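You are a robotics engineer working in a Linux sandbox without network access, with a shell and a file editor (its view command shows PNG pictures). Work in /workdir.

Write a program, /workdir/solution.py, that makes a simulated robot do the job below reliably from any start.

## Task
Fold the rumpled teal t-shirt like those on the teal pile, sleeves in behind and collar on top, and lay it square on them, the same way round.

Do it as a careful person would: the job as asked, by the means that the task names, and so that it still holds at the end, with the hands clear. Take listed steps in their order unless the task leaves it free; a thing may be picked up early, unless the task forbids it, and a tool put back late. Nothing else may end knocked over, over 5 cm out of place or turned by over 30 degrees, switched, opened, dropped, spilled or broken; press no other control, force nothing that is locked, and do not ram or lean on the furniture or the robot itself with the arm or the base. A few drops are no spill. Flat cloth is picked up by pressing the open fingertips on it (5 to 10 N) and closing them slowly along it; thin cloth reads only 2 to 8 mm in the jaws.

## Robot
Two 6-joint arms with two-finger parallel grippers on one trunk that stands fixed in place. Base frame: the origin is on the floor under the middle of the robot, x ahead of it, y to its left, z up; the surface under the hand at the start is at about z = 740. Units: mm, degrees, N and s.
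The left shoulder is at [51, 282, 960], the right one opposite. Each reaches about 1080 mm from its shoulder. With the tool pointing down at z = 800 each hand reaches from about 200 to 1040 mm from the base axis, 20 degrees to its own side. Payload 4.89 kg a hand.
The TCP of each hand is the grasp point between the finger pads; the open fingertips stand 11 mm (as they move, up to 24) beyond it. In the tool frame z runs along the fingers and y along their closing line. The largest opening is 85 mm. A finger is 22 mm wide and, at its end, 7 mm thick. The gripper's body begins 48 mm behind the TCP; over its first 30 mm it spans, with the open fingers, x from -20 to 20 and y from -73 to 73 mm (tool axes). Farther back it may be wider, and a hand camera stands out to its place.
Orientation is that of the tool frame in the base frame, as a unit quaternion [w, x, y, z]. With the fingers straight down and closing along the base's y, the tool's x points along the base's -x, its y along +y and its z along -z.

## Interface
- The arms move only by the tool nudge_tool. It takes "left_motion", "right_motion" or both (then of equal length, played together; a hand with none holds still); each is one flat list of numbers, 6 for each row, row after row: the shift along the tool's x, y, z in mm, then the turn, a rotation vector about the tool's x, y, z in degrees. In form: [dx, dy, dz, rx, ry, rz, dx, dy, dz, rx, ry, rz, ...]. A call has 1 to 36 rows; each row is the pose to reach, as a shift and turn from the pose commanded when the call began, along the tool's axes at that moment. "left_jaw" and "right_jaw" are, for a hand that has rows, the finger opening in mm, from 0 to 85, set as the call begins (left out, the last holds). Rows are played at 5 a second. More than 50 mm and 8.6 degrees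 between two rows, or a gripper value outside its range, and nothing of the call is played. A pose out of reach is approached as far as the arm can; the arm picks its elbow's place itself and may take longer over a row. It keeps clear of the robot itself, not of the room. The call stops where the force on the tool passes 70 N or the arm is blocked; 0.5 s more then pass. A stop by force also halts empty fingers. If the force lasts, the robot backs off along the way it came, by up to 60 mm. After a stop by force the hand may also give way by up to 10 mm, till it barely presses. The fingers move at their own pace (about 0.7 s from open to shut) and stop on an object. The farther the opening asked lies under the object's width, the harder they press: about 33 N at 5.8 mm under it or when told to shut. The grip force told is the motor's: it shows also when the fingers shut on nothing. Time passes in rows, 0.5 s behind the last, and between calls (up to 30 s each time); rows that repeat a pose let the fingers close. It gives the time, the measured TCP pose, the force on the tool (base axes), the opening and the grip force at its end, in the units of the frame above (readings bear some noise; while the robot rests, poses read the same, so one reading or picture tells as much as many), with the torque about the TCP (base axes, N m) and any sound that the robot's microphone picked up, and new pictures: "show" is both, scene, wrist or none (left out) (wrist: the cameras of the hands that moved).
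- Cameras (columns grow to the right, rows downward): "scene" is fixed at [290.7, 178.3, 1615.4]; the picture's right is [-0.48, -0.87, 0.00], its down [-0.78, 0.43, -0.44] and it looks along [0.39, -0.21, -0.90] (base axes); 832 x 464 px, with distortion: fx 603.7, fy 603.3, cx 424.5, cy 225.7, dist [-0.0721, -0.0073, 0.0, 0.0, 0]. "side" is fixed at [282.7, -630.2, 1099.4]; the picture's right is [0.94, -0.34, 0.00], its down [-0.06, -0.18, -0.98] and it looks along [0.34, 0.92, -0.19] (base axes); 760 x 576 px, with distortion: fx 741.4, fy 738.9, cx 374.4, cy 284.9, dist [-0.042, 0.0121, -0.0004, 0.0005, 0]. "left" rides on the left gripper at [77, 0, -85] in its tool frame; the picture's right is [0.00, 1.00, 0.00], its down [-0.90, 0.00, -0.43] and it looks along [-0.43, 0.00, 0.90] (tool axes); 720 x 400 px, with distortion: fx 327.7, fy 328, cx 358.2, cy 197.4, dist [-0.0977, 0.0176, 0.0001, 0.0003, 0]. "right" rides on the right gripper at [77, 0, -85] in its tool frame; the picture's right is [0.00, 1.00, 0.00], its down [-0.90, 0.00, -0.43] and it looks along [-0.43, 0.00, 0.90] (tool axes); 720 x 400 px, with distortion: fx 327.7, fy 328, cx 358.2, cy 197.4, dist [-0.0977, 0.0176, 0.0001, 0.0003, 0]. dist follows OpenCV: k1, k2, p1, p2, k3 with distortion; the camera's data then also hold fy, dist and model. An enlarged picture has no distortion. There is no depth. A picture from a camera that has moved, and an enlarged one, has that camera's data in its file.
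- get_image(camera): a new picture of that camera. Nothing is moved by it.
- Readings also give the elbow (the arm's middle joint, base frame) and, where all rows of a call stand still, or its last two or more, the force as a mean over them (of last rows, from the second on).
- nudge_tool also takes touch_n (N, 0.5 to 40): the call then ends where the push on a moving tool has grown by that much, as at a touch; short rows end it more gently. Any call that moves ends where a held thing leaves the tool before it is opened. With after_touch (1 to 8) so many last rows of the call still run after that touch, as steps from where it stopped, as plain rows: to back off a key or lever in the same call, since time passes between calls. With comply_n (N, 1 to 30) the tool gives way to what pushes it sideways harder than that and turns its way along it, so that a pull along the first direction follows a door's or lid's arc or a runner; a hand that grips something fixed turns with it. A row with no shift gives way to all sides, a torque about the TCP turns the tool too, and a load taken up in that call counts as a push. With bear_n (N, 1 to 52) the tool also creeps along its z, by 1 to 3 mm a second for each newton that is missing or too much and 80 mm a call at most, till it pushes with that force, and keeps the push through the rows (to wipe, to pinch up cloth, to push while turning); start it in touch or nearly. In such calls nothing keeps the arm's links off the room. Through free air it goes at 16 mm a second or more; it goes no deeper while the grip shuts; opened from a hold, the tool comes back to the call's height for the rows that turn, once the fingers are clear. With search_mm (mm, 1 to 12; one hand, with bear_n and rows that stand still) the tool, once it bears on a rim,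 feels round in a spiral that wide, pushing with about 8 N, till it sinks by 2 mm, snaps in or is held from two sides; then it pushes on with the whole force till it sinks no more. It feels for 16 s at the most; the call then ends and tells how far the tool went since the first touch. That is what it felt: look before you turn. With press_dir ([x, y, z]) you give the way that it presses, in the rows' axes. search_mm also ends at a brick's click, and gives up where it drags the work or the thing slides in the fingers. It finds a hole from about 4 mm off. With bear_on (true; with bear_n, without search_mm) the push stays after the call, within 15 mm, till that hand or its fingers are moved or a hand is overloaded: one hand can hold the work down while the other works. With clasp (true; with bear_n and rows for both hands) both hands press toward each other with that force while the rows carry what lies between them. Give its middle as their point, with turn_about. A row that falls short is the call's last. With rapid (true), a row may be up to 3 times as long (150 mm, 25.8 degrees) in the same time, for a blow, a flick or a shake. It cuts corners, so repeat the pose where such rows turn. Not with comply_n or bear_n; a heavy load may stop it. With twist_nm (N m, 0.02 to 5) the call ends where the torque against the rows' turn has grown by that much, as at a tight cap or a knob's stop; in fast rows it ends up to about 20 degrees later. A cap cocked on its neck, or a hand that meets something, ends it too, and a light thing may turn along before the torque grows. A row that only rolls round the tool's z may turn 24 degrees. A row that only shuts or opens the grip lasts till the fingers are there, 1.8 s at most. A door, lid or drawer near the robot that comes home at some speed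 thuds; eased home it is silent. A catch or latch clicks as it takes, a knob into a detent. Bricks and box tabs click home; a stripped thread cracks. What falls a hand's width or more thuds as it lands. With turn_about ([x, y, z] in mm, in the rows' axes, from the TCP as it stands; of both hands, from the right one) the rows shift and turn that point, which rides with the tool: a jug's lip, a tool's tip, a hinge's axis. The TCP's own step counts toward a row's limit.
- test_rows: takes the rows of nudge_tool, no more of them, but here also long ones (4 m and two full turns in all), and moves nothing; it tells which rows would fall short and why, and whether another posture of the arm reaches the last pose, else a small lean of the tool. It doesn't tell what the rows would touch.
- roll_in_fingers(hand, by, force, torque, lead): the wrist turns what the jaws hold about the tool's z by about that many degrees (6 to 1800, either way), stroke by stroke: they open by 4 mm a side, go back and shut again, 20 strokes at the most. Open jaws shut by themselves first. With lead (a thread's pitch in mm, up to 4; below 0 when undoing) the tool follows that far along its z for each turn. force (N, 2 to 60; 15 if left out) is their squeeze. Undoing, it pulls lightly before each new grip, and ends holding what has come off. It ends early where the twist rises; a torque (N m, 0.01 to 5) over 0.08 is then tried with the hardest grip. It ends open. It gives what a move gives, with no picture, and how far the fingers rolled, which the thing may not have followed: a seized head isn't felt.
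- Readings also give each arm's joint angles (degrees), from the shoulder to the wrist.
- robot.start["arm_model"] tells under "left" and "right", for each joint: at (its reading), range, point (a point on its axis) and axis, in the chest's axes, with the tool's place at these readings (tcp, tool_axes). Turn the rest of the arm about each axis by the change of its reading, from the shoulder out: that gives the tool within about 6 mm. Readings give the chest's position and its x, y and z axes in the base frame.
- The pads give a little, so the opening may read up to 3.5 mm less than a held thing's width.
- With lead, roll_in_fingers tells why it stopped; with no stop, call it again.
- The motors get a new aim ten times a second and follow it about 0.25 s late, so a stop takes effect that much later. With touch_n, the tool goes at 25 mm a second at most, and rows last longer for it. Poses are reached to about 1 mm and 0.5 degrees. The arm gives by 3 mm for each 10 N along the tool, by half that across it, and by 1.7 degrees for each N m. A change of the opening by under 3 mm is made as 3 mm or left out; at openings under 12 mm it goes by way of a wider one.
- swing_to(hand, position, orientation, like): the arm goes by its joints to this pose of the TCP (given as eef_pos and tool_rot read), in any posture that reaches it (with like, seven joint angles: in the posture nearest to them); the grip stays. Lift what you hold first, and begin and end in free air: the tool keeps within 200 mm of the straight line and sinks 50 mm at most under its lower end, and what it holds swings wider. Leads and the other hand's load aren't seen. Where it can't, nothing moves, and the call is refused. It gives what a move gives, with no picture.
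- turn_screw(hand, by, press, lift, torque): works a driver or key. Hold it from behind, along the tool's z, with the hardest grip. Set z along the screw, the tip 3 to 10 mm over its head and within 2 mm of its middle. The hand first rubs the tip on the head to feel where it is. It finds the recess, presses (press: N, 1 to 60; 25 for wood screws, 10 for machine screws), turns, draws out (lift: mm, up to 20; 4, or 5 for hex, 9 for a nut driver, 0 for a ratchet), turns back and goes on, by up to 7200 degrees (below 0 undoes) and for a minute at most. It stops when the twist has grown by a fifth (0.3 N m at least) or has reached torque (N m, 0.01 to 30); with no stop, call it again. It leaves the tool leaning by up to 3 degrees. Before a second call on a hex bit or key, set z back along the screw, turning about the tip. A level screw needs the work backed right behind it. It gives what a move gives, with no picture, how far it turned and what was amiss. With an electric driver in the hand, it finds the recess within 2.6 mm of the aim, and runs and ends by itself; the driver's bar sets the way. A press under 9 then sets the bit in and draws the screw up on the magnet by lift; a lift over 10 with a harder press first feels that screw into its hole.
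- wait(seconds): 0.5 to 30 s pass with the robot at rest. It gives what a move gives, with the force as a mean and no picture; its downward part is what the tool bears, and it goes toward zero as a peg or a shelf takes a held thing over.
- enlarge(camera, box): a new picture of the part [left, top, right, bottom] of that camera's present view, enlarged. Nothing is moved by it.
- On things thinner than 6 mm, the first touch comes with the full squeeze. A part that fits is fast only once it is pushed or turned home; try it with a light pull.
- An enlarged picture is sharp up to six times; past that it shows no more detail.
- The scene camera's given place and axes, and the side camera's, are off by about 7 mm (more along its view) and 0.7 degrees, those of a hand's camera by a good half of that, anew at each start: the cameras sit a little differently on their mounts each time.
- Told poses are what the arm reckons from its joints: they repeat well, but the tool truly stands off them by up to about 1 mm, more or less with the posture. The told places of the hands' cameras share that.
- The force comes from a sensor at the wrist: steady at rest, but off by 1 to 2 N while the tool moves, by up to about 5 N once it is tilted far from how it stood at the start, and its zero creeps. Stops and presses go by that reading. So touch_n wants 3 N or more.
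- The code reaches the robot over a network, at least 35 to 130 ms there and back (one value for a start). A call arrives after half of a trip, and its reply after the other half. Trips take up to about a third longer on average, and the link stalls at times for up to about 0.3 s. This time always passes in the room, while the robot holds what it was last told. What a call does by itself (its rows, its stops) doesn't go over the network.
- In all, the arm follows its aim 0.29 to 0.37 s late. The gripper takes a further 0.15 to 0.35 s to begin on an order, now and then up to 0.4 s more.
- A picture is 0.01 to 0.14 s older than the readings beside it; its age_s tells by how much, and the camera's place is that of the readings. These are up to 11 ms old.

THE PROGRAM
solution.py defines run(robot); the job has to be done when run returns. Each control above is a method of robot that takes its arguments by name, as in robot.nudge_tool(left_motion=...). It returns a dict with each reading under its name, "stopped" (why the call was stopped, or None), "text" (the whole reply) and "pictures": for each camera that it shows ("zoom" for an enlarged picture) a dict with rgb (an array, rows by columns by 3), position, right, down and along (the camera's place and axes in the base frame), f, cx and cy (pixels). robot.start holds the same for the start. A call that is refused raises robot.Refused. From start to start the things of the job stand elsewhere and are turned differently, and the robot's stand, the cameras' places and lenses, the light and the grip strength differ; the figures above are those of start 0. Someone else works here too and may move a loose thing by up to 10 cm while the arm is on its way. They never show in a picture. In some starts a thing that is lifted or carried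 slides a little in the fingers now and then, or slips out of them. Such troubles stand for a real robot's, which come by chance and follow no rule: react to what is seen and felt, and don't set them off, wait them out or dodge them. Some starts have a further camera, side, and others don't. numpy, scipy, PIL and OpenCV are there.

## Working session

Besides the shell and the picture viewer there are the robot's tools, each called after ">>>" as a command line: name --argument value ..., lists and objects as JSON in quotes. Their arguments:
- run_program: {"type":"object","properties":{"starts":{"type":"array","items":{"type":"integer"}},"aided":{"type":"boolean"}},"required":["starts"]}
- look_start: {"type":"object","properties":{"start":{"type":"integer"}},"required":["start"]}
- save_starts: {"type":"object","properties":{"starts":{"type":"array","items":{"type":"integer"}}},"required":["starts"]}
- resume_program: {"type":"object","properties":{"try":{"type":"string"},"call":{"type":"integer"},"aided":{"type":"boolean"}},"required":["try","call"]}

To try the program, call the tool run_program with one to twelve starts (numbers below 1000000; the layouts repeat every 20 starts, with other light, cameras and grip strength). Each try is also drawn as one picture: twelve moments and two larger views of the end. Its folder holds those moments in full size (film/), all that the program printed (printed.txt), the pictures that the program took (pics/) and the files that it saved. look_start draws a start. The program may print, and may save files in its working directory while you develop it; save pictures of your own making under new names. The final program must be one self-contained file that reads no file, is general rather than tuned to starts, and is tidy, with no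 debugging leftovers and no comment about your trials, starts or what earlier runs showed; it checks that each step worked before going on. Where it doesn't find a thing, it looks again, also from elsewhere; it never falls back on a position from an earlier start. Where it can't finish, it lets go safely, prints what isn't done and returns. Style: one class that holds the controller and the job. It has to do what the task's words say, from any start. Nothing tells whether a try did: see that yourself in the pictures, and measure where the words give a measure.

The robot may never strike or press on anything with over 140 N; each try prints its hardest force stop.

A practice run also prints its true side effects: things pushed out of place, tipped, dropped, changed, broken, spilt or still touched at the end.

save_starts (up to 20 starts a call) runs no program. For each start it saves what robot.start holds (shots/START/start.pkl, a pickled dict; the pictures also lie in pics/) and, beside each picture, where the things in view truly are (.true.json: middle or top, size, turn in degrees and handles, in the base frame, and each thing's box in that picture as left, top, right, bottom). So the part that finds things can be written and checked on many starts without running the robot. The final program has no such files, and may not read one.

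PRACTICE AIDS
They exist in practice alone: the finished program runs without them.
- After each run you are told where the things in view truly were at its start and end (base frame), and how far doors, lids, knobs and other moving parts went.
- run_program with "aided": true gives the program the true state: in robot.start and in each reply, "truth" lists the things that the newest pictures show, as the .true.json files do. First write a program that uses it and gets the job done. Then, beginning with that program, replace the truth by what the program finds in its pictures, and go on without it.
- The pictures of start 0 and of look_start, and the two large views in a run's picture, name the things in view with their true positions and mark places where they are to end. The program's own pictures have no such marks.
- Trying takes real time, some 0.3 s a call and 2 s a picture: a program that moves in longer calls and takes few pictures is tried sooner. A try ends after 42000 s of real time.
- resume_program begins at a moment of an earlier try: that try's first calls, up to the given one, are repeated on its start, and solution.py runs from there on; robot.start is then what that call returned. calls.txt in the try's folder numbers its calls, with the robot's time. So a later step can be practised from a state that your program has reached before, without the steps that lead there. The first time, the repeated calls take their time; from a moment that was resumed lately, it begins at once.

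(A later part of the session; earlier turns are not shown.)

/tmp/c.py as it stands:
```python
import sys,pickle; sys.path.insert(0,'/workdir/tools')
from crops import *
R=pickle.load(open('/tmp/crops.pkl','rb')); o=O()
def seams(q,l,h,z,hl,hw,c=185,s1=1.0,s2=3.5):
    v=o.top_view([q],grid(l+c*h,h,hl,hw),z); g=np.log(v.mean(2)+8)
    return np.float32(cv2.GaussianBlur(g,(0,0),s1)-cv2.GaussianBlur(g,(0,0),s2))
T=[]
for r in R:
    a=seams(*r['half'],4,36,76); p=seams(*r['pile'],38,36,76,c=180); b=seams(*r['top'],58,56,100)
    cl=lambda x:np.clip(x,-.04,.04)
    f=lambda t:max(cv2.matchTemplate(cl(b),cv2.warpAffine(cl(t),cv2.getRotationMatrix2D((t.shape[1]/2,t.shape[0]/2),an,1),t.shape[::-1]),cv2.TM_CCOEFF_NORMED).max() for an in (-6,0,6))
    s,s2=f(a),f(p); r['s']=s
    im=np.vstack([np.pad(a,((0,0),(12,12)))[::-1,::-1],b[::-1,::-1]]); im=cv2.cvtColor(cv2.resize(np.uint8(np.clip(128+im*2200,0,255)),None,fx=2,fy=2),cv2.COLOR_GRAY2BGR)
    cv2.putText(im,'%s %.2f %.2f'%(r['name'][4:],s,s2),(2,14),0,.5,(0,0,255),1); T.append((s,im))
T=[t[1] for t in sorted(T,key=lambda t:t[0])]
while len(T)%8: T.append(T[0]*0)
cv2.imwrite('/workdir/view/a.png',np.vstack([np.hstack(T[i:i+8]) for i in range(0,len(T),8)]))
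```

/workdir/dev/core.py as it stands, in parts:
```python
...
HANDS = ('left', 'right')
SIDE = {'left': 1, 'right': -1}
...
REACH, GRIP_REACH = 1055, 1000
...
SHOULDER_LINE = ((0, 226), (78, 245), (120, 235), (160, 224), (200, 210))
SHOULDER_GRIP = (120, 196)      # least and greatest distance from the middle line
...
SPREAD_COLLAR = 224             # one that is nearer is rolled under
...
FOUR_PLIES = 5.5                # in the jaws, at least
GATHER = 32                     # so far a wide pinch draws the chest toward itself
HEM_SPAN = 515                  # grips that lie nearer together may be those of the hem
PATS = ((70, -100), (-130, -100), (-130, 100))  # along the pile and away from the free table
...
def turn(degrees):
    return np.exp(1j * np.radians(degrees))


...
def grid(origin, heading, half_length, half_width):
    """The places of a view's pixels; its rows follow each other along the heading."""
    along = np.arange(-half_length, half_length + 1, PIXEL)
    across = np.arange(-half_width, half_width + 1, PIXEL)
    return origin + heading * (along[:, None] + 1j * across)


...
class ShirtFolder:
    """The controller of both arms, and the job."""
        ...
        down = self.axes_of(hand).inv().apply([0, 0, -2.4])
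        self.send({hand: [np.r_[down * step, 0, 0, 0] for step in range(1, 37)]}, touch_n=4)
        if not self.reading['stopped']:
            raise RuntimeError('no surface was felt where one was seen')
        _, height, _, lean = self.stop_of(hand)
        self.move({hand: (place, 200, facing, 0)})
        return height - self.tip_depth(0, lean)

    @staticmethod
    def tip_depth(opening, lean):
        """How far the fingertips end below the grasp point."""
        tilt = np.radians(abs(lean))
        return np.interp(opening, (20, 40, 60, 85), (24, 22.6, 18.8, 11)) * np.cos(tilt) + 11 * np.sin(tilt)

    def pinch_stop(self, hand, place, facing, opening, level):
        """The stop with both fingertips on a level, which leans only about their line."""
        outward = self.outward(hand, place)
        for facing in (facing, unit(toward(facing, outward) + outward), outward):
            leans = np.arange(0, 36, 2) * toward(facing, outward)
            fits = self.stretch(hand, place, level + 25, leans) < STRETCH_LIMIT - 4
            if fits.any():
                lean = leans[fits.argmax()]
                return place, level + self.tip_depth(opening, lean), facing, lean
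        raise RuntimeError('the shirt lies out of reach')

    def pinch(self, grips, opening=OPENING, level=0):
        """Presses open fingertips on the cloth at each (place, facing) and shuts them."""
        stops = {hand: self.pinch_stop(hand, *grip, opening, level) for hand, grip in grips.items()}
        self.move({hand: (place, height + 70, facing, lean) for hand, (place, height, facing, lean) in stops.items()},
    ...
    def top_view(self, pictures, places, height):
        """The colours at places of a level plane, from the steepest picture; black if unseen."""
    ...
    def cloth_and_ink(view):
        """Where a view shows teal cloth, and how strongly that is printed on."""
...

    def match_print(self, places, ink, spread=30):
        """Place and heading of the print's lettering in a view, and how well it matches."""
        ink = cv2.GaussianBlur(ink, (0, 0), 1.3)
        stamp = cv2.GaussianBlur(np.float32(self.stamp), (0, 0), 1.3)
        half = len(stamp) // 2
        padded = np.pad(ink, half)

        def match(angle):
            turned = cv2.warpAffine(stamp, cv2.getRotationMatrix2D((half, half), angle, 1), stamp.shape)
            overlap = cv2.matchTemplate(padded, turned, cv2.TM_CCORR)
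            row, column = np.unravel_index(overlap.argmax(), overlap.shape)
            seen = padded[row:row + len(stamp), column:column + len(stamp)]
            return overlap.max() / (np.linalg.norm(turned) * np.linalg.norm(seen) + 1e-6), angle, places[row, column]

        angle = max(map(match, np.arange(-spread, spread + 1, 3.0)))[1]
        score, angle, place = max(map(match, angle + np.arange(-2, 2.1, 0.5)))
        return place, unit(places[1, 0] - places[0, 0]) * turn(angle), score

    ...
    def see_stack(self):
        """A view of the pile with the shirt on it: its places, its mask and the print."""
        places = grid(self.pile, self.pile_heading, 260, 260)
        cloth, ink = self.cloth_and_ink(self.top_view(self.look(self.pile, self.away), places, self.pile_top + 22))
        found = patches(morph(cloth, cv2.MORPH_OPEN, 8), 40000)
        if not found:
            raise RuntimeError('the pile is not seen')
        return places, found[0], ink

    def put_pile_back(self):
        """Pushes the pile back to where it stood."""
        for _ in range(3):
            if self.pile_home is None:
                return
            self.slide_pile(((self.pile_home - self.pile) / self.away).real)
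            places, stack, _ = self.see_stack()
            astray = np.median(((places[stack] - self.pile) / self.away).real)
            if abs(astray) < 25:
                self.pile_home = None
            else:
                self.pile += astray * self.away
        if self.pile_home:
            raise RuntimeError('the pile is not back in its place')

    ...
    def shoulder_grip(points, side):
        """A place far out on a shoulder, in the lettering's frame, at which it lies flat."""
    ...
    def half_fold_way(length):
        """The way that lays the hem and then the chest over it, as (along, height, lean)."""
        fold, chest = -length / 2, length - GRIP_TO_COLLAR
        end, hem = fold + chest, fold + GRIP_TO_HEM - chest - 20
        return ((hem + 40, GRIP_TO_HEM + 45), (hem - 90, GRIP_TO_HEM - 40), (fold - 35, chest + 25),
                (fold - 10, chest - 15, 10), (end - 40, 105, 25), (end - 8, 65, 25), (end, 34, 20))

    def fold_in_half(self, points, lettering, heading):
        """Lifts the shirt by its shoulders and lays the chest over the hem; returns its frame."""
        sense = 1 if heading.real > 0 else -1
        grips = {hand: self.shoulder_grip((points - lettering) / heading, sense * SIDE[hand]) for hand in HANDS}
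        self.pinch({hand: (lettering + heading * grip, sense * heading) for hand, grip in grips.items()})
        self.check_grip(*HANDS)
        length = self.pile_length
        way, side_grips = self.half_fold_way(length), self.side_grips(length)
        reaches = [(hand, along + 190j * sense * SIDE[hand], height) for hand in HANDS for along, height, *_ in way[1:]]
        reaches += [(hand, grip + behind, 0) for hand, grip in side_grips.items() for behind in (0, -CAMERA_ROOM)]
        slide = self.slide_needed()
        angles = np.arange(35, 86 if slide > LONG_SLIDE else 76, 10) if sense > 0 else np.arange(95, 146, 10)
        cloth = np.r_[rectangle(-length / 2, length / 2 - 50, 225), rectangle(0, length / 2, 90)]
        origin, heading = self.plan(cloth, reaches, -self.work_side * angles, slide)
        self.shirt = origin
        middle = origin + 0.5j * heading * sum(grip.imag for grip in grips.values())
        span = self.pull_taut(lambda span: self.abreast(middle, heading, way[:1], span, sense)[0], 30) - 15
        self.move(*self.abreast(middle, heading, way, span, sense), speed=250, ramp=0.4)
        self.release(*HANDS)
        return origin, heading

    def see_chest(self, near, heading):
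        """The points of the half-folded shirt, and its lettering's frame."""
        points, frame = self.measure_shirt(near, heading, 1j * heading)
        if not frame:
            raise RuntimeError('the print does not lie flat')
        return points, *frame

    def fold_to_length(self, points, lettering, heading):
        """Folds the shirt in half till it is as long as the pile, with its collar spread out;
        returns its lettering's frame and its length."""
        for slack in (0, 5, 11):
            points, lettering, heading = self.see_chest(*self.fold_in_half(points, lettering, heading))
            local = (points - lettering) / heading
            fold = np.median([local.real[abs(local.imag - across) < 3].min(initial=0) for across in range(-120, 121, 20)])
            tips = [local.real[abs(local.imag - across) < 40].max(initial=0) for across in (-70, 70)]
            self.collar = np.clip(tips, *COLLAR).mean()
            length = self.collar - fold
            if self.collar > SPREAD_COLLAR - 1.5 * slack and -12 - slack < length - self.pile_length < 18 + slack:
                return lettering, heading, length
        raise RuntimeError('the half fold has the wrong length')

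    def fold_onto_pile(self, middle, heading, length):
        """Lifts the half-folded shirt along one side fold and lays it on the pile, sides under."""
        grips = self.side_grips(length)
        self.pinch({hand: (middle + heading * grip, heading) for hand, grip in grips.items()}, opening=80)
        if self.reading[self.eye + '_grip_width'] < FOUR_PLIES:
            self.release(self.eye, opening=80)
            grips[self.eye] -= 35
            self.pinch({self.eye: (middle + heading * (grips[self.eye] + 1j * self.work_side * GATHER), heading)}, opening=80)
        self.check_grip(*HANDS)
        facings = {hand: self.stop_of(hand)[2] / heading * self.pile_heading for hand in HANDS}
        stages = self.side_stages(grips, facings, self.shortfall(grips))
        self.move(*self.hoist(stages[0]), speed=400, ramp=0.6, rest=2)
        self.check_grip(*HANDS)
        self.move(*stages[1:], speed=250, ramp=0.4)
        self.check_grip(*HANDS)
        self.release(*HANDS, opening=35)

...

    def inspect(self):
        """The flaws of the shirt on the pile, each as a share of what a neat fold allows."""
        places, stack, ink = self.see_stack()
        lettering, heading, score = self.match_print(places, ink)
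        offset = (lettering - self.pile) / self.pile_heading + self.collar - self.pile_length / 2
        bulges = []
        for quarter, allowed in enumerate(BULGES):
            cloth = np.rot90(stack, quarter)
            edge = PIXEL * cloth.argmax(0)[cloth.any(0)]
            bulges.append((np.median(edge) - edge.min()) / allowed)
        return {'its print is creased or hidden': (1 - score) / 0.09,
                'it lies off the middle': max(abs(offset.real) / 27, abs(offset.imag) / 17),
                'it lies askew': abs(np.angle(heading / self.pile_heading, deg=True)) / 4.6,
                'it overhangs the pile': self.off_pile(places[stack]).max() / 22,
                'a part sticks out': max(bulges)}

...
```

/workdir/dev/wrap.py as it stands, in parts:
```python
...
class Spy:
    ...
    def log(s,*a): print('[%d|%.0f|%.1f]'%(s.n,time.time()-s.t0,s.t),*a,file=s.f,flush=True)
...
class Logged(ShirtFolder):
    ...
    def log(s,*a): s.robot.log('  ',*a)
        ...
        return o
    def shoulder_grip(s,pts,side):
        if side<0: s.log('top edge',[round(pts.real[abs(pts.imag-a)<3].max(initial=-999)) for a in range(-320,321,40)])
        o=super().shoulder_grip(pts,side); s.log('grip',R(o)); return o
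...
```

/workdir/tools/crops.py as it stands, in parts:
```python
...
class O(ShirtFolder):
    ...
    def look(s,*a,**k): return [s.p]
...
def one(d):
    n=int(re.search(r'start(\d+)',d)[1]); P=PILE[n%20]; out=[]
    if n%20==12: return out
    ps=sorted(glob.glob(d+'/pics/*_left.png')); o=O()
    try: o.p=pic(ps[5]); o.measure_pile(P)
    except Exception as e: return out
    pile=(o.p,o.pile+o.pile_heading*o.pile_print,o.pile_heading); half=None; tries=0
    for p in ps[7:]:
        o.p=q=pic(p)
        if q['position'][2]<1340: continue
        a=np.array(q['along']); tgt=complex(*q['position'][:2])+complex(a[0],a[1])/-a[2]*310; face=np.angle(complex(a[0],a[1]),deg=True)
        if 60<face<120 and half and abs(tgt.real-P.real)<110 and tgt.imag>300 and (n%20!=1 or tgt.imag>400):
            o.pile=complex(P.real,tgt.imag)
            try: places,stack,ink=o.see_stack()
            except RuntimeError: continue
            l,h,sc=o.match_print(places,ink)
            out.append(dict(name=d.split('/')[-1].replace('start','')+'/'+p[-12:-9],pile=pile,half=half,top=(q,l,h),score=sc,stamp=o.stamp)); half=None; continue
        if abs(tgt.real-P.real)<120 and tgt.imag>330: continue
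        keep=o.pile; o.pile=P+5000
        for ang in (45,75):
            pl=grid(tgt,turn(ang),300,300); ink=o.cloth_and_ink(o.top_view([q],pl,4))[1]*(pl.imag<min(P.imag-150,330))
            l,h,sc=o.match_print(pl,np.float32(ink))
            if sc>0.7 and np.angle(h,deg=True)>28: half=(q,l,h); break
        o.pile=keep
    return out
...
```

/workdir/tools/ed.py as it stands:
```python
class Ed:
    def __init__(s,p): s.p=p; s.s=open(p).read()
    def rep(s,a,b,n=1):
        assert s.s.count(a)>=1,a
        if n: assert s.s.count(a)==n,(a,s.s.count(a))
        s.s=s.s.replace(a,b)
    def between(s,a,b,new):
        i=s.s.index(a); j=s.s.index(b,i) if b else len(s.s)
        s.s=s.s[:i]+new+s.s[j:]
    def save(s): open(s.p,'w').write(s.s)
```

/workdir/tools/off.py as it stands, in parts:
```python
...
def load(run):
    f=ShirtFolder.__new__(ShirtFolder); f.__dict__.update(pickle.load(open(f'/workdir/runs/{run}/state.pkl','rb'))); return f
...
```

```bash
cd /workdir; for d in runs/016*; do echo $d; head -c 500 $d/printed.txt | head -3; grep -h "OFFSET\|half fold at" $d/log.txt; done; python3 tools/offline.py 015
```

```text
runs/016_start220
The shirt lies folded on the pile.
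heap tail T793 T698 hem T457 down half T411 c357/246 half T378 c367/251 L367/251 pile w8.5/6.8 flaws0.6/0.4/0.2/0.3/0.8 end 234 8043
[117|6347|186.5]    half fold at (675-58j) 78 length 368 pile 358 collar 252
[142|8033|231.6]    OFFSET (11-8j) -1.0 0.94 [0.6, 0.4, 0.2, 0.3, 0.8]
runs/016_start221
Setback: stopped in row 2 (left hand): the held thing left the tool; the commanded pose is now the measured one
The shirt lies folded on the pile.
heap tail T811 T734 hem T470 down half T410 c348/241 L348/241 slide-260 c331/225 pile w6.3/7.3 flaws0.4/0.2/0.1/-0.0/0.6 slide254 !stopped in row 2 (left hand) end 255 7737
[103|5568|169.6]    half fold at (605+106j) 84 length 349 pile 354 collar 242
[139|7511|237.9]    OFFSET (-5+4j) 0.5 0.96 [0.4, 0.2, 0.1, -0.0, 0.6]
runs/016_start222
The shirt lies folded on the pile.
heap tail T808 T733 hem T444 down half T390 c376/262 half T382 c374/262 L374/262 pile w7.7/8.0 flaws0.4/0.4/0.2/0.3/0.9 end 222 7467
[117|5925|182.8]    half fold at (545-97j) 75 length 375 pile 362 collar 262
[139|7459|219.8]    OFFSET (11-9j) -1.0 0.97 [0.4, 0.4, 0.2, 0.3, 0.9]
runs/016_start223
The shirt lies folded on the pile.
heap tail T811 T733 hem T491 down half T407 c337/244 half T386 c363/247 L363/247 slide-180 c363/248 pile w7.7/8.0 w10.4/8.0 flaws1.5/0.8/2.3/0.5/0.7 slide179 end 278 8557
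[120|5928|184.7]    half fold at (686-22j) 77 length 363 pile 352 collar 248
[160|8418|262.3]    OFFSET (-16+59j) 10.5 0.86 [1.5, 0.8, 2.3, 0.5, 0.7]
runs/016_start224
The shirt lies folded on the pile.
heap tail T763 T593 hem T399 down half T384 c351/258 L351/258 pile w7.6/7.6 flaws1.0/0.6/0.7/0.1/0.8 end 202 7368
[101|5448|155.1]    half fold at (618-117j) 56 length 352 pile 354 collar 259
[126|7358|199.9]    OFFSET (6-4j) -3.0 0.91 [1.0, 0.6, 0.7, 0.1, 0.8]
runs/016_start225
time up 273
heap tail T813 T567 T766 tail T768 T682 hem T462 down half T403 c346/255 half T374 end 273 9147
runs/016_start226
The shirt lies folded on the pile.
heap tail T801 T696 hem T482 down half T394 c354/258 L354/258 slide-105 c354/259 pile w8.5/8.8 flaws0.8/0.1/0.2/-0.1/0.6 slide103 end 229 7267
[101|5202|152.7]    half fold at (696-43j) 74 length 355 pile 358 collar 259
[137|7077|214.8]    OFFSET (2+3j) 1.0 0.93 [0.8, 0.1, 0.2, -0.1, 0.6]
runs/016_start227
The shirt lies folded on the pile.
heap tail T806 T724 hem T463 down half T386 c347/255 L347/255 pile w8.8/7.6 w11.6/7.6 flaws0.4/0.2/0.7/0.5/1.1 end 216 8508
[104|5128|157.9]    half fold at (697-55j) 76 length 348 pile 352 collar 255
[133|8501|214.3]    OFFSET (-3+17j) 3.0 0.96 [0.4, 0.2, 0.7, 0.5, 1.1]
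runs/016_start230
The shirt lies folded on the pile.
heap tail T781 T707 hem T450 down half T397 c351/240 L351/240 pile w5.2/7.6 w8.4/7.6 flaws0.4/0.6/0.7/0.5/1.2 end 216 7780
[104|5344|156.7]    half fold at (707-51j) 77 length 351 pile 356 collar 241
[133|7770|213.9]    OFFSET (1+23j) 3.0 0.96 [0.4, 0.6, 0.7, 0.5, 1.2]
runs/016_start231
Setback: the shirt lies out of reach
Beginning again: the shirt lies out of reach
time up 287
runs/016_start234
The shirt lies folded on the pile.
heap tail T816 T740 hem T470 down half T389 c350/262 half T378 c374/259 L374/259 slide-60 c371/256 pile w8.3/7.0 flaws0.5/0.6/0.5/1.0/0.5 slide60 end 258 7704
[119|5666|176.7]    half fold at (678-36j) 55 length 374 pile 360 collar 259
[155|7595|244.0]    OFFSET (15-17j) -2.5 0.96 [0.5, 0.6, 0.5, 1.0, 0.5]
runs/016_start237
Setback: stopped in row 2 (left hand): the held thing left the tool; the commanded pose is now the measured one
The shirt lies folded on the pile.
heap tail T818 T741 hem T457 down half T379 c362/255 L362/255 slide-30 c359/255 pile w6.9/8.0 w11.2/8.0 !stopped in row 2 (left hand) flaws1.0/0.7/2.4/1.2/1.5 slide31 end 258 8060
[106|5379|170.5]    half fold at (708-48j) 74 length 362 pile 360 collar 256
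[145|7945|242.8]    OFFSET (-13+61j) 11.0 0.91 [1.0, 0.7, 2.4, 1.2, 1.5]
188 pile 358x284 
     124 half 75deg L359 c260 over 105 span 226 pile 651,388 1.5 | off 1,12 ang 0.5 sc 0.95 0.6/0.7/0.1/0.4/0.8
189 pile 360x286 
     128 half 77deg L353 c251 over 96 span 229 pile 644,383 1.0 | off 7,6 ang 1.0 sc 0.96 0.5/0.4/0.2/0.5/0.7
190 pile 360x284 
     122 half 76deg L358 c250 over 95 span 235 pile 786,386 0.3 | off 2,-4 ang 0.0 sc 0.96 0.5/0.2/0.0/0.7/0.7
191 pile 360x286 
     140 half 76deg L346 c257 over 102 span 217 pile 758,411 3.0 | off 9,2 ang -2.0 sc 0.76 2.7/0.3/0.4/0.8/1.3 
     261 half 77deg L378 c262 over 118 span 232 pile 760,417 5.5 | off 12,14 ang 5.5 sc 0.86 1.5/0.8/1.2/0.4/1.1 
     371 half 77deg L364 c259 over 104 span 232 pile 759,417 8.0 | off 9,10 ang 3.5 sc 0.91 1.0/0.6/0.8/0.7/1.3
193 pile 356x282 
     137 half 75deg L342 c250 over 95 span 219 pile 744,407 -0.8 | off 0,4 ang 1.0 sc 0.95 0.6/0.2/0.2/-0.0/0.7
194 pile 360x286 
     135 half 75deg L364 c261 over 106 span 230 pile 796,377 0.2 | off 11,2 ang 0.5 sc 0.93 0.8/0.4/0.1/0.2/0.7
195 pile 364x288 
     132 half 77deg L375 c262 over 111 span 235 pile 792,381 0.2 | off 14,-0 ang 2.0 sc 0.90 1.1/0.5/0.4/0.8/0.7 
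     281 half 77deg L364 c260 over 105 span 231 pile 788,379 -2.7 | off 2,-6 ang 2.0 sc 0.95 0.6/0.4/0.4/0.7/0.7
196 pile 360x286 
     123 half 76deg L373 c260 over 110 span 235 pile 694,437 1.5 | off 12,-0 ang -2.0 sc 0.94 0.7/0.4/0.4/0.3/0.6
197 pile 352x278 
     175 half 75deg L355 c256 over 101 span 226 pile 740,403 -0.3 | off 14,14 ang -0.5 sc 0.92 0.9/0.8/0.1/0.5/0.9
198 pile 356x282 
     123 half 76deg L342 c251 over 96 span 218 pile 650,376 1.0 | off -1,16 ang 1.5 sc 0.92 0.9/0.9/0.3/0.3/0.4
199 pile 360x286 
     124 half 75deg L370 c260 over 105 span 237 pile 648,385 1.5 | off 12,6 ang -2.0 sc 0.94 0.7/0.4/0.4/0.4/0.8
```

```bash
cd /workdir; grep -n "STORY\|TROUBLE\|grip\b\|grip (\|match\|plan\|top edge" runs/016_start231/log.txt | sed -n 1,60p | cut -c1-220; cat runs/016_start231/printed.txt | cut -c1-300; grep -h "grip (" runs/016_start22[0235]/log.txt runs/016_start234/log.txt | cut -c1-100
```

```text
14:[15|102|32.7]    match (663+576j) 1.5 0.99
17:[15|102|32.7]    STORY heap
27:[23|269|43.2]    STORY tail
28:[23|269|43.2]    plan (1012+340j) 46
45:[32|1015|63.6]    plan (628+132j) -9
79:[49|2162|88.7]    plan (628+132j) -9
113:[68|3381|115.5]    plan (628+132j) -9
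127:[77|3771|124.7]    STORY down
138:[86|4216|136.5]    match (702+124j) -4.5 0.98
139:[86|4216|136.5]    STORY half
140:[86|4216|136.5]    grip (198+176j)
141:[86|4216|136.5]    top edge [-999, -999, 180, 209, 226, 244, 261, 262, 255, 258, 272, 247, 228, 190, 123, -999, -999]
142:[86|4216|136.5]    grip (194-192j)
149:[90|4377|143.3]    plan (708+36j) 76
164:[103|5089|159.4]    match (705-35j) 79.5 0.98
165:[103|5089|159.4]    STORY c353/262
166:[103|5089|159.4]    STORY half
167:[103|5089|159.4]    grip (195+180j)
168:[103|5089|159.4]    top edge [-999, -999, -999, 194, 220, 236, 258, 260, 258, 265, 267, 251, 231, 197, -999, -999, -999]
169:[103|5089|159.4]    grip (195-192j)
170:[103|5089|159.4]    TROUBLE the shirt lies out of reach
176:[109|5111|166.3]    STORY heap
186:[117|5271|178.1]    plan (980-188j) -44
208:[130|5996|204.5]    STORY tail
209:[130|5996|204.5]    plan (1012+340j) 46
228:[139|6929|224.8]    plan (628+132j) -9
258:[155|8148|251.1]    plan (628+132j) -9
292:[173|8740|276.8]    plan (628+132j) -9
Setback: the shirt lies out of reach
Beginning again: the shirt lies out of reach
time up 287
heap tail T804 T722 hem T441 down half T358 c353/262 half !the shirt lies out of reach heap tail T753 T568 hem T509 end 287 9050
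[84|4690|137.8]    grip (197+192j)
[84|4690|137.8]    grip (198-192j)
[101|5629|164.2]    grip (191+192j)
[101|5629|164.2]    grip (175-192j)
[84|4355|137.2]    grip (204+192j)
[84|4355|137.2]    grip (204-180j)
[101|5330|162.0]    grip (205+192j)
[101|5330|162.0]    grip (209-192j)
[85|4272|134.6]    grip (192+192j)
[85|4272|134.6]    grip (196-192j)
[103|5139|159.4]    grip (186+192j)
[103|5139|159.4]    grip (172-192j)
[143|8181|228.7]    grip (188+192j)
[143|8181|228.7]    grip (199-192j)
[161|8685|253.6]    grip (195+192j)
[161|8685|253.6]    grip (193-192j)
[86|4082|129.9]    grip (197+192j)
[86|4082|129.9]    grip (203-192j)
[103|4865|153.5]    grip (196+192j)
[103|4865|153.5]    grip (202-192j)
```

```bash
cd /workdir; ls /tmp/crops.pkl && python3 /tmp/c.py
```

```text
/tmp/crops.pkl
```

View /workdir/view/a.png

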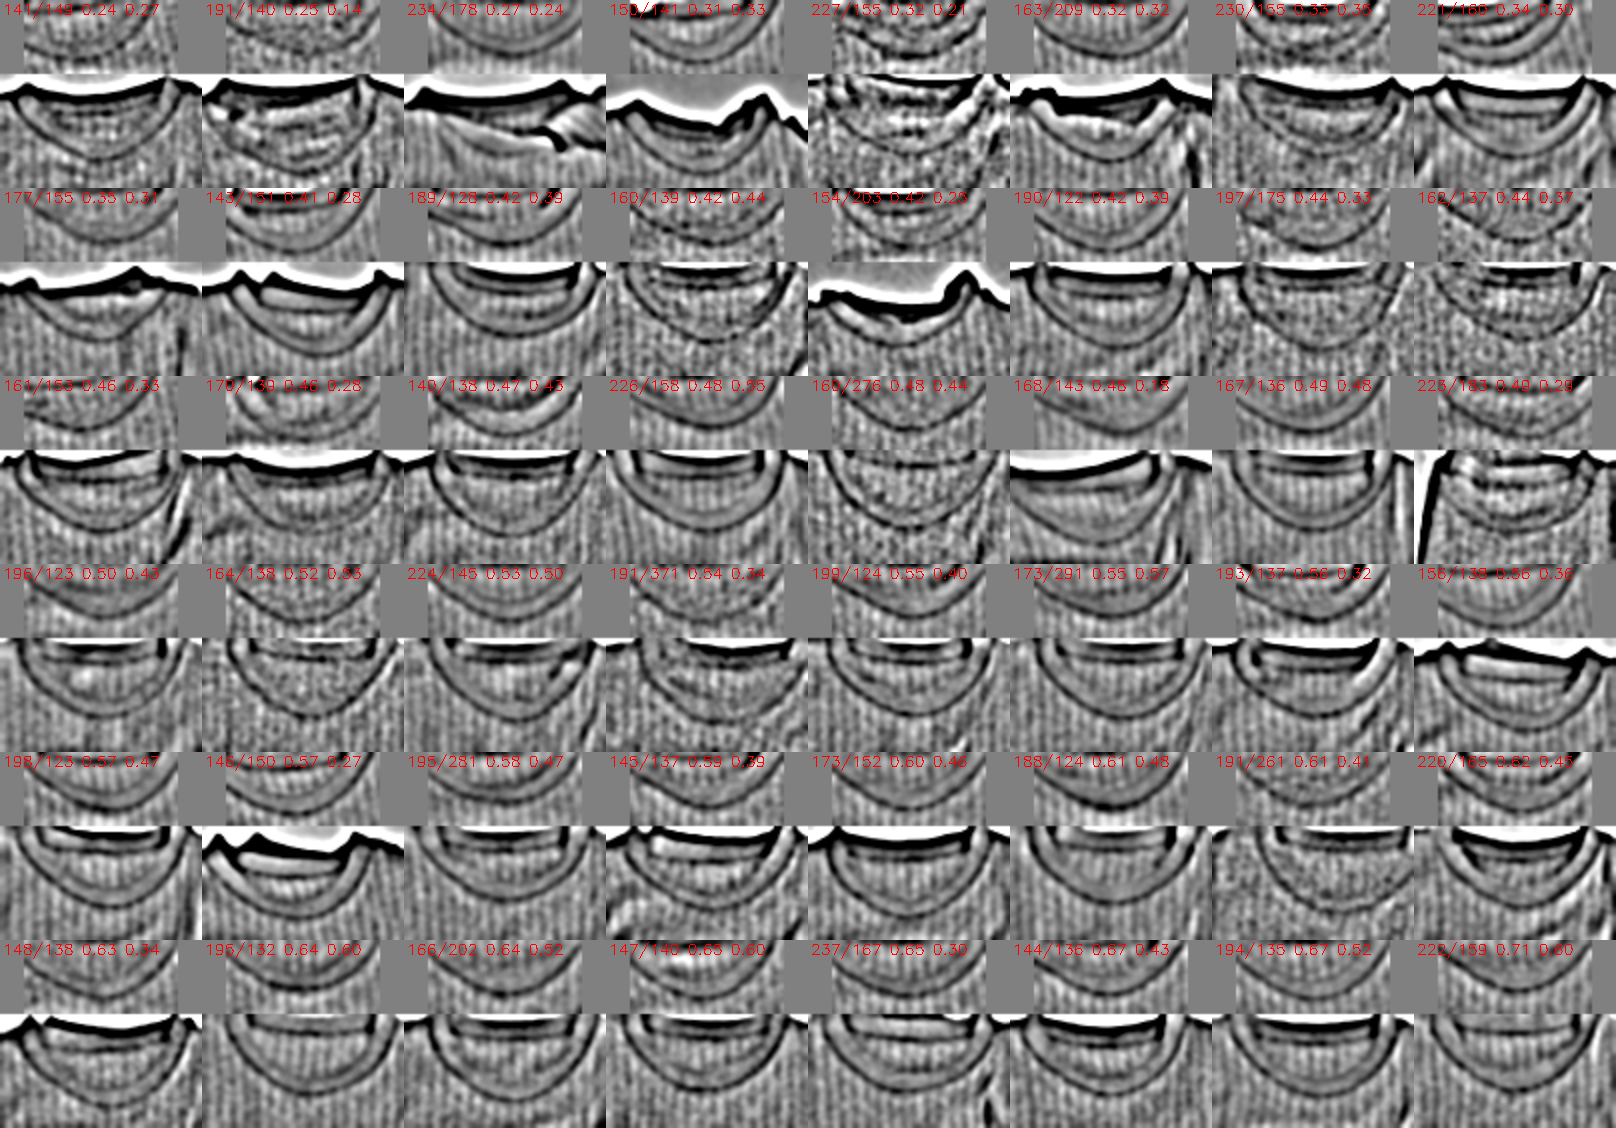

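```bash
cd /workdir; cat > /tmp/c2.py <<'E'
import sys,pickle; sys.path.insert(0,'/workdir/tools')
from crops import *
R=pickle.load(open('/tmp/crops.pkl','rb')); o=O()
out=[]
for r in R:
    q,l,h=r['top']; res=[]
    for top in (192,198,204):
      for hw in (60,76):
        pl=grid(l+175*h,h,60,100); v=o.top_view([q],pl,60); g=np.log(v.mean(2)+8)
        d=np.float32(cv2.GaussianBlur(g,(0,0),1.3)-cv2.GaussianBlur(g,(0,0),4))
        loc=(pl-l)/h; m=(loc.real>140)&(loc.real<top)&(abs(loc.imag)<hw)
        res.append(np.percentile(abs(d[m]),98))
    out.append((res[2],r['name'][4:],res))
for a,n,res in sorted(out): print(n,np.round(res,3))
E
python3 /tmp/c2.py
```

```text
194/135 [0.032 0.033 0.031 0.033 0.033 0.034]
195/281 [0.032 0.032 0.032 0.032 0.032 0.032]
196/123 [0.033 0.031 0.033 0.032 0.034 0.034]
167/136 [0.033 0.032 0.033 0.032 0.033 0.033]
177/155 [0.033 0.032 0.033 0.032 0.039 0.038]
148/138 [0.033 0.035 0.033 0.035 0.033 0.036]
173/291 [0.033 0.033 0.033 0.033 0.033 0.033]
170/139 [0.029 0.032 0.034 0.034 0.033 0.033]
144/136 [0.034 0.033 0.034 0.034 0.034 0.034]
224/145 [0.033 0.034 0.034 0.035 0.036 0.036]
191/261 [0.035 0.035 0.034 0.034 0.033 0.033]
188/124 [0.036 0.034 0.034 0.033 0.034 0.034]
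195/132 [0.034 0.034 0.035 0.034 0.034 0.034]
198/123 [0.034 0.034 0.035 0.035 0.036 0.037]
166/202 [0.036 0.035 0.035 0.036 0.035 0.036]
191/371 [0.034 0.035 0.035 0.035 0.036 0.036]
173/152 [0.035 0.035 0.035 0.036 0.035 0.036]
221/160 [0.035 0.039 0.036 0.04  0.039 0.042]
156/138 [0.035 0.035 0.036 0.036 0.038 0.038]
237/167 [0.037 0.038 0.036 0.037 0.037 0.038]
140/138 [0.037 0.036 0.036 0.035 0.036 0.036]
168/143 [0.037 0.038 0.036 0.038 0.037 0.038]
199/124 [0.037 0.035 0.037 0.035 0.037 0.036]
226/158 [0.037 0.037 0.037 0.037 0.036 0.037]
145/137 [0.036 0.036 0.037 0.038 0.037 0.038]
190/122 [0.035 0.035 0.037 0.037 0.037 0.038]
222/159 [0.038 0.037 0.038 0.037 0.037 0.037]
162/137 [0.038 0.038 0.038 0.038 0.04  0.039]
230/155 [0.036 0.035 0.038 0.037 0.04  0.039]
164/138 [0.038 0.037 0.038 0.038 0.038 0.038]
141/149 [0.04  0.039 0.039 0.039 0.042 0.041]
143/151 [0.038 0.038 0.04  0.039 0.042 0.042]
146/150 [0.039 0.038 0.04  0.04  0.042 0.044]
160/139 [0.04  0.039 0.04  0.04  0.04  0.042]
189/128 [0.041 0.04  0.04  0.04  0.04  0.038]
197/175 [0.041 0.04  0.04  0.039 0.039 0.04 ]
193/137 [0.042 0.041 0.041 0.041 0.043 0.042]
161/153 [0.041 0.044 0.041 0.044 0.041 0.043]
223/183 [0.04  0.039 0.042 0.04  0.042 0.041]
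147/140 [0.042 0.04  0.042 0.04  0.041 0.041]
220/165 [0.045 0.047 0.044 0.046 0.044 0.046]
191/140 [0.045 0.044 0.045 0.045 0.046 0.049]
160/276 [0.046 0.046 0.045 0.046 0.044 0.045]
227/155 [0.044 0.044 0.055 0.054 0.06  0.058]
163/209 [0.047 0.05  0.058 0.057 0.073 0.069]
150/141 [0.117 0.112 0.13  0.126 0.142 0.14 ]
234/178 [0.136 0.128 0.134 0.112 0.129 0.106]
154/203 [0.096 0.089 0.155 0.15  0.164 0.16 ]
```

```bash
cd /workdir; cat > /tmp/r.py <<'E'
import sys; sys.path.insert(0,'/workdir/dev')
from core import *
f=ShirtFolder.__new__(ShirtFolder); f.table=740; f.shoulder={'left':60+420j,'right':60-420j}; f.shoulder_z=960
for off in (0,20,45,60):
    out=[]
    for r in range(880,1040,10):
        p=f.shoulder['right']+r*turn(33)
        try: s=f.pinch_stop('right',p,turn(33+off),40,0); out.append('%d:%d/%d'%(r,np.angle(s[2],deg=True)-33,abs(s[3])))
        except RuntimeError: out.append('%d:-'%r)
    print(off,*out)
E
python3 /tmp/r.py; cat dev/mockrun.py; cat dev/batch9.py
```

```text
0 880:0/0 890:0/0 900:0/2 910:0/4 920:0/6 930:0/8 940:0/12 950:0/14 960:0/16 970:0/20 980:0/22 990:0/26 1000:0/30 1010:0/32 1020:- 1030:-
20 880:20/0 890:20/0 900:20/2 910:20/4 920:20/6 930:20/10 940:20/12 950:20/14 960:20/18 970:20/20 980:20/24 990:20/28 1000:20/30 1010:10/34 1020:- 1030:-
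45 880:45/0 890:45/0 900:45/2 910:45/6 920:45/8 930:45/12 940:45/16 950:45/19 960:45/24 970:45/28 980:45/33 990:22/28 1000:22/32 1010:0/32 1020:- 1030:-
60 880:60/0 890:60/0 900:60/2 910:60/8 920:60/12 930:60/17 940:60/24 950:60/29 960:30/20 970:30/21 980:30/26 990:30/29 1000:30/34 1010:0/32 1020:- 1030:-
import sys,traceback,numpy as np
sys.path.insert(0,'/workdir/dev')
import core
from core import *
from mock import Mock,SHIRT
class F(ShirtFolder):
    k=0; again=0
    def stage(s,n): s.robot.stage=n; s.times.append((n,round(s.robot.d['t'])))
    def note(s,t):
        print('  trouble',s.robot.stage,t); s.n+=1; assert s.n<3
    def take_heap(s): s.stage('heap'); return super().take_heap()
    def take_tail(s): s.stage('tail'); s.k=0; return super().take_tail()
    def take_from_pile(s): s.stage('frompile'); s.robot.on=None; return super().take_from_pile()
    def trail(s,h):
        s.stage('tail'); return super().trail(h)
    def take_first(s,t):
        s.stage('heap'); return super().take_first(t)
    def lay_out(s):
        s.k+=1; s.stage('lay%d'%s.k); s.robot.taut=(780,700,480)[min(s.k,3)-1]; return super().lay_out()
    def plan(s,*a):
        o,h=super().plan(*a); m=s.robot; s.plans.append((m.stage,complex(np.round((o-m.P)/m.E)),round(np.angle(h/m.E,deg=True))))
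        if m.stage=='tail': m.draw([o+h*np.array([-490,-410-60j,-100-50j,-100+50j,-410+60j])])
        if m.stage=='lay1':
            l=s.lat*SIDE[s.holders()[0]]; m.draw([o+h*np.array([90+1j*l,280+1j*l+130j,280+230j,400+230j,400-230j,280-230j,280+1j*l-130j])])
        if m.stage=='lay2': m.draw([o+h*np.array([30+246j,30-246j,400-240j,400+240j])])
        if m.stage=='half':
            L=s.pile_length-18; hem=o+h*(L/2+9-685)
            P=SHIRT.copy(); P=np.where(P.real<667-L,667-L+1j*P.imag,P); m.taut=370
            m.draw([hem+h*P],(hem+h*439,h)); R=s.room(hem+h*P); s.plans.append(('room',int(R.min()),int(s.off_pile(hem+h*np.linspace(P,np.roll(P,1),9)+s.slide_needed()*s.away).min())))
        return o,h
    def lay(s,o,h,way,span):
        m=s.robot
        if m.stage.startswith('lay3'):
            end=np.mean([s.stop_of(x)[0] for x in HANDS]); e=h*np.sign(way[0][0]-way[-1][0]); hem=end-e*685
            P=SHIRT.copy(); P=np.where(P.real<240,240+1j*P.imag,P); rev=(e/h).real>0
            m.draw([hem+e*P],None if s.flip and not rev else (hem+e*439,e))
            if rev: s.stage('lay3r')
        super().lay(o,h,way,span)
    def fold_in_half(s,*a): s.stage('half'); return super().fold_in_half(*a)
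    def slide_pile(s,d): s.stage('slide'); s.plans.append(('slide',round(d))); super().slide_pile(d); s.stage('after')
    def fold_onto_pile(s,*a):
        s.stage('pile'); super().fold_onto_pile(*a); s.robot.on=53; s.robot.draw([]); s.stage('end')
    def inspect(s):
        o=super().inspect()
        if s.again: s.again=0; return dict(o,again=9)
        return o
def go(k,flip=False,lat=0,again=0):
    m=Mock(k); f=F(m); f.times=[]; f.plans=[]; f.flip=flip; f.lat=lat; f.n=0; f.setbacks=1-int(flip); f.again=again
    try: f.stage('survey'); f.do_job()
    except Exception: print(traceback.format_exc()[-400:])
    print(k,m.P,round(m.d['t']),round(m.slid),*['%s %s %s'%(p+('',))[:3] for p in f.plans if p[0] not in('lay2','lay3','len')]); print('   warn',*['%s %s'%(' '.join(a),str(b).replace(' ','')) for a,b in m.warn.items() if b[0]>5 and a[0]!='survey'],flush=True)
    return m,f
if __name__=='__main__':
    for k in map(int,sys.argv[1:]): m,f=go(k,False,170); go(k,True,-170)
    print(f.times)
from wrap import *
VAR={k:{} for k in range(20)}
class F(Logged):
    goes=0
    def inspect(s):
        o=super().inspect(); s.goes+=1
        return dict(o,again=9) if s.goes==1 else o
```

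```bash
cd /workdir; cat > /tmp/e.py <<'E'
import sys; sys.path.insert(0,'/workdir/tools')
from ed import Ed
e=Ed('/workdir/dev/core.py')
e.rep("GATHER = 32                     # so far a wide pinch draws the chest toward itself",
      "GATHER = 17                     # so far a wide pinch draws the chest toward itself\n"
      "NECKLINE = (170, 30, 60)        # its distance from the lettering, half its depth and width")
e.rep("grips[self.eye] -= 35","grips[self.eye] -= 30")
e.between("    @staticmethod\n    def shoulder_grip(","    @staticmethod\n    def half_fold_way(",'''    def shoulder_grips(self, points, lettering, heading):
        """Places far out on the shoulders, in the lettering's frame, which lie flat and within
        reach; None if there are none."""
        local = (points - lettering) / heading
        across = np.arange(*SHOULDER_GRIP, 4)
        in_reach = np.ones(len(across), bool)
        choices = {}
        for hand in HANDS:
            lines = across * SIDE[hand] * (1 if heading.real > 0 else -1)
            edge = np.array([local.real[abs(local.imag - line) < 3].max(initial=0) for line in lines])
            places = edge - 19 + 1j * lines
            in_reach &= abs(lettering + heading * places - self.shoulder[hand]) < GRIP_REACH
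            choices[hand] = places, abs(edge - np.interp(across, *np.transpose(SHOULDER_LINE)))
        grips = {}
        for hand, (places, misfit) in choices.items():
            usable = in_reach & (misfit < 60)
            if not usable.any():
                return None
            grips[hand] = places[usable][(misfit - 0.4 * across)[usable].argmin()]
        return grips

''')
e.rep('''    def fold_in_half(self, points, lettering, heading):''','''    def fold_in_half(self, grips, lettering, heading):''')
e.rep('''        grips = {hand: self.shoulder_grip((points - lettering) / heading, sense * SIDE[hand]) for hand in HANDS}
''','')
e.rep('''        for slack in (0, 5, 11):
            points, lettering, heading = self.see_chest(*self.fold_in_half(points, lettering, heading))
''','''        grips = self.shoulder_grips(points, lettering, heading)
        for slack in LENGTH_SLACK:
            if not grips:
                raise RuntimeError('the shoulders do not lie flat within reach')
            points, lettering, heading = self.see_chest(*self.fold_in_half(grips, lettering, heading))
''')
e.rep('''            if self.collar > SPREAD_COLLAR - 1.5 * slack and -12 - slack < length - self.pile_length < 18 + slack:
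                return''','''            misfit = max(abs(length - self.pile_length - 3) - 15, (SPREAD_COLLAR - self.collar) / 1.5)
            grips = self.shoulder_grips(points, lettering, heading)
            if misfit < (slack if grips else max(LENGTH_SLACK)):
                return''')
e.rep("HEM_SPAN = 515 ","LENGTH_SLACK = (0, 5, 11)       # what each try at the half fold is let off\nHEM_SPAN = 515 ")
e.rep('''        """A view of the pile with the shirt on it: its places, its mask and the print."""
        places = grid(self.pile, self.pile_heading, 260, 260)
        cloth, ink = self.cloth_and_ink(self.top_view(self.look(self.pile, self.away), places, self.pile_top + 22))
''','''        """A view of the pile with the shirt on it: its places, its mask, the print and the colours."""
        places = grid(self.pile, self.pile_heading, 260, 260)
        view = self.top_view(self.look(self.pile, self.away), places, self.pile_top + 22)
        cloth, ink = self.cloth_and_ink(view)
''')
e.rep("        return places, found[0], ink\n","        return places, found[0], ink, view\n")
e.rep("            places, stack, _ = self.see_stack()","            places, stack, *_ = self.see_stack()")
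e.rep('''    def inspect(self):
        """The flaws of the shirt on the pile, each as a share of what a neat fold allows."""
        places, stack, ink = self.see_stack()
''','''    @staticmethod
    def neckline_contrast(view, local):
        """The contrast of edges in the neckline, where a spread collar shows only faint seams."""
        shade = np.log(view.mean(2) + 8)
        edges = abs(cv2.GaussianBlur(shade, (0, 0), 1.3) - cv2.GaussianBlur(shade, (0, 0), 4))
        middle, half_depth, half_width = NECKLINE
        neckline = (abs(local.real - middle) < half_depth) & (abs(local.imag) < half_width)
        return np.percentile(edges[neckline], 98) if neckline.any() else np.inf

    def inspect(self):
        """The flaws of the shirt on the pile, each as a share of what a neat fold allows."""
        places, stack, ink, view = self.see_stack()
''')
e.rep('''                'a part sticks out': max(bulges)}''','''                'a part sticks out': max(bulges),
                'its collar is turned under': self.neckline_contrast(view, (places - lettering) / heading) / 0.08}''')
e.save()
w=Ed('/workdir/dev/wrap.py')
w.between("    def shoulder_grip(s,pts,side):","    def match_print(","""    def shoulder_grips(s,*a):
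        o=super().shoulder_grips(*a); s.log('grips',o and {h:R(g) for h,g in o.items()}); return o
""")
w.save()
c=Ed('/workdir/tools/crops.py'); c.rep("places,stack,ink=o.see_stack()","places,stack,ink,_=o.see_stack()"); c.save()
E
python3 /tmp/e.py; diff dev/core_b10.py dev/core.py | head -120; python3 tools/offline.py 015 2>&1 | grep half | cut -c1-150; cat > /tmp/t.py <<'E'
import sys,pickle; sys.path.insert(0,'/workdir/tools')
from crops import *
R=pickle.load(open('/tmp/crops.pkl','rb')); o=O(); out=[]
for r in R:
    q,l,h=r['top']; pl=grid(l+70*h,1,260,260); v=o.top_view([q],pl,60)
    out.append((round(float(o.neckline_contrast(v,(pl-l)/h)/.08),2),r['name'][4:]))
print(sorted(out)[-10:])
E
python3 /tmp/t.py
```

```text
46c46,48
< GATHER = 32                     # so far a wide pinch draws the chest toward itself
---
> GATHER = 17                     # so far a wide pinch draws the chest toward itself
> NECKLINE = (170, 30, 60)        # its distance from the lettering, half its depth and width
> LENGTH_SLACK = (0, 5, 11)       # what each try at the half fold is let off
967c969
<         """A view of the pile with the shirt on it: its places, its mask and the print."""
---
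>         """A view of the pile with the shirt on it: its places, its mask, the print and the colours."""
969c971,972
<         cloth, ink = self.cloth_and_ink(self.top_view(self.look(self.pile, self.away), places, self.pile_top + 22))
---
>         view = self.top_view(self.look(self.pile, self.away), places, self.pile_top + 22)
>         cloth, ink = self.cloth_and_ink(view)
973c976
<         return places, found[0], ink
---
>         return places, found[0], ink, view
981c984
<             places, stack, _ = self.see_stack()
---
>             places, stack, *_ = self.see_stack()
992,994c995,998
<     @staticmethod
<     def shoulder_grip(points, side):
<         """A place far out on a shoulder, in the lettering's frame, at which it lies flat."""
---
>     def shoulder_grips(self, points, lettering, heading):
>         """Places far out on the shoulders, in the lettering's frame, which lie flat and within
>         reach; None if there are none."""
>         local = (points - lettering) / heading
996,1001c1000,1014
<         edge = np.array([points.real[abs(points.imag - side * line) < 3].max(initial=0) for line in across])
<         misfit = abs(edge - np.interp(across, *np.transpose(SHOULDER_LINE)))
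<         best = np.where(misfit > 60, np.inf, misfit - 0.4 * across).argmin()
<         if misfit[best] > 60:
<             raise RuntimeError('a shoulder does not lie flat')
<         return complex(edge[best] - 19, side * across[best])
---
>         in_reach = np.ones(len(across), bool)
>         choices = {}
>         for hand in HANDS:
>             lines = across * SIDE[hand] * (1 if heading.real > 0 else -1)
>             edge = np.array([local.real[abs(local.imag - line) < 3].max(initial=0) for line in lines])
>             places = edge - 19 + 1j * lines
>             in_reach &= abs(lettering + heading * places - self.shoulder[hand]) < GRIP_REACH
>             choices[hand] = places, abs(edge - np.interp(across, *np.transpose(SHOULDER_LINE)))
>         grips = {}
>         for hand, (places, misfit) in choices.items():
>             usable = in_reach & (misfit < 60)
>             if not usable.any():
>                 return None
>             grips[hand] = places[usable][(misfit - 0.4 * across)[usable].argmin()]
>         return grips
1011c1024
<     def fold_in_half(self, points, lettering, heading):
---
>     def fold_in_half(self, grips, lettering, heading):
1014d1026
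<         grips = {hand: self.shoulder_grip((points - lettering) / heading, sense * SIDE[hand]) for hand in HANDS}
1042,1043c1054,1058
<         for slack in (0, 5, 11):
<             points, lettering, heading = self.see_chest(*self.fold_in_half(points, lettering, heading))
---
>         grips = self.shoulder_grips(points, lettering, heading)
>         for slack in LENGTH_SLACK:
>             if not grips:
>                 raise RuntimeError('the shoulders do not lie flat within reach')
>             points, lettering, heading = self.see_chest(*self.fold_in_half(grips, lettering, heading))
1049c1064,1066
<             if self.collar > SPREAD_COLLAR - 1.5 * slack and -12 - slack < length - self.pile_length < 18 + slack:
---
>             misfit = max(abs(length - self.pile_length - 3) - 15, (SPREAD_COLLAR - self.collar) / 1.5)
>             grips = self.shoulder_grips(points, lettering, heading)
>             if misfit < (slack if grips else max(LENGTH_SLACK)):
1059c1076
<             grips[self.eye] -= 35
---
>             grips[self.eye] -= 30
1082a1100,1108
>     @staticmethod
>     def neckline_contrast(view, local):
>         """The contrast of edges in the neckline, where a spread collar shows only faint seams."""
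>         shade = np.log(view.mean(2) + 8)
>         edges = abs(cv2.GaussianBlur(shade, (0, 0), 1.3) - cv2.GaussianBlur(shade, (0, 0), 4))
>         middle, half_depth, half_width = NECKLINE
>         neckline = (abs(local.real - middle) < half_depth) & (abs(local.imag) < half_width)
>         return np.percentile(edges[neckline], 98) if neckline.any() else np.inf
> 
1085c1111
<         places, stack, ink = self.see_stack()
---
>         places, stack, ink, view = self.see_stack()
1097c1123,1124
<                 'a part sticks out': max(bulges)}
---
>                 'a part sticks out': max(bulges),
>                 'its collar is turned under': self.neckline_contrast(view, (places - lettering) / heading) / 0.08}
     124 half 75deg L359 c260 over 105 span 226 pile 651,388 1.5 | off 1,12 ang 0.5 sc 0.95 0.6/0.7/0.1/0.4/0.8/0.4
     128 half 77deg L353 c251 over 96 span 229 pile 644,383 1.0 | off 7,6 ang 1.0 sc 0.96 0.5/0.4/0.2/0.5/0.7/0.5
     122 half 76deg L358 c250 over 95 span 235 pile 786,386 0.3 | off 2,-4 ang 0.0 sc 0.96 0.5/0.2/0.0/0.7/0.7/0.5
     140 half 76deg L346 c257 over 102 span 217 pile 758,411 3.0 | off 9,2 ang -2.0 sc 0.76 2.7/0.3/0.4/0.8/1.3/0.6 
     261 half 77deg L378 c262 over 118 span 232 pile 760,417 5.5 | off 12,14 ang 5.5 sc 0.86 1.5/0.8/1.2/0.4/1.1/0.4 
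     371 half 77deg L364 c259 over 104 span 232 pile 759,417 8.0 | off 9,10 ang 3.5 sc 0.91 1.0/0.6/0.8/0.7/1.3/0.4
     137 half 75deg L342 c250 over 95 span 219 pile 744,407 -0.8 | off 0,4 ang 1.0 sc 0.95 0.6/0.2/0.2/-0.0/0.7/0.5
     135 half 75deg L364 c261 over 106 span 230 pile 796,377 0.2 | off 11,2 ang 0.5 sc 0.93 0.8/0.4/0.1/0.2/0.7/0.4
     132 half 77deg L375 c262 over 111 span 235 pile 792,381 0.2 | off 14,-0 ang 2.0 sc 0.90 1.1/0.5/0.4/0.8/0.7/0.4 
     281 half 77deg L364 c260 over 105 span 231 pile 788,379 -2.7 | off 2,-6 ang 2.0 sc 0.95 0.6/0.4/0.4/0.7/0.7/0.4
     123 half 76deg L373 c260 over 110 span 235 pile 694,437 1.5 | off 12,-0 ang -2.0 sc 0.94 0.7/0.4/0.4/0.3/0.6/0.4
     175 half 75deg L355 c256 over 101 span 226 pile 740,403 -0.3 | off 14,14 ang -0.5 sc 0.92 0.9/0.8/0.1/0.5/0.9/0.5
     123 half 76deg L342 c251 over 96 span 218 pile 650,376 1.0 | off -1,16 ang 1.5 sc 0.92 0.9/0.9/0.3/0.3/0.4/0.4
     124 half 75deg L370 c260 over 105 span 237 pile 648,385 1.5 | off 12,6 ang -2.0 sc 0.94 0.7/0.4/0.4/0.4/0.8/0.5
[(0.52, '161/153'), (0.53, '193/137'), (0.55, '191/140'), (0.55, '220/165'), (0.56, '160/276'), (0.71, '163/209'), (0.74, '227/155'), (1.6, '234/178'), (1.74, '150/141'), (1.98, '154/203')]
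```

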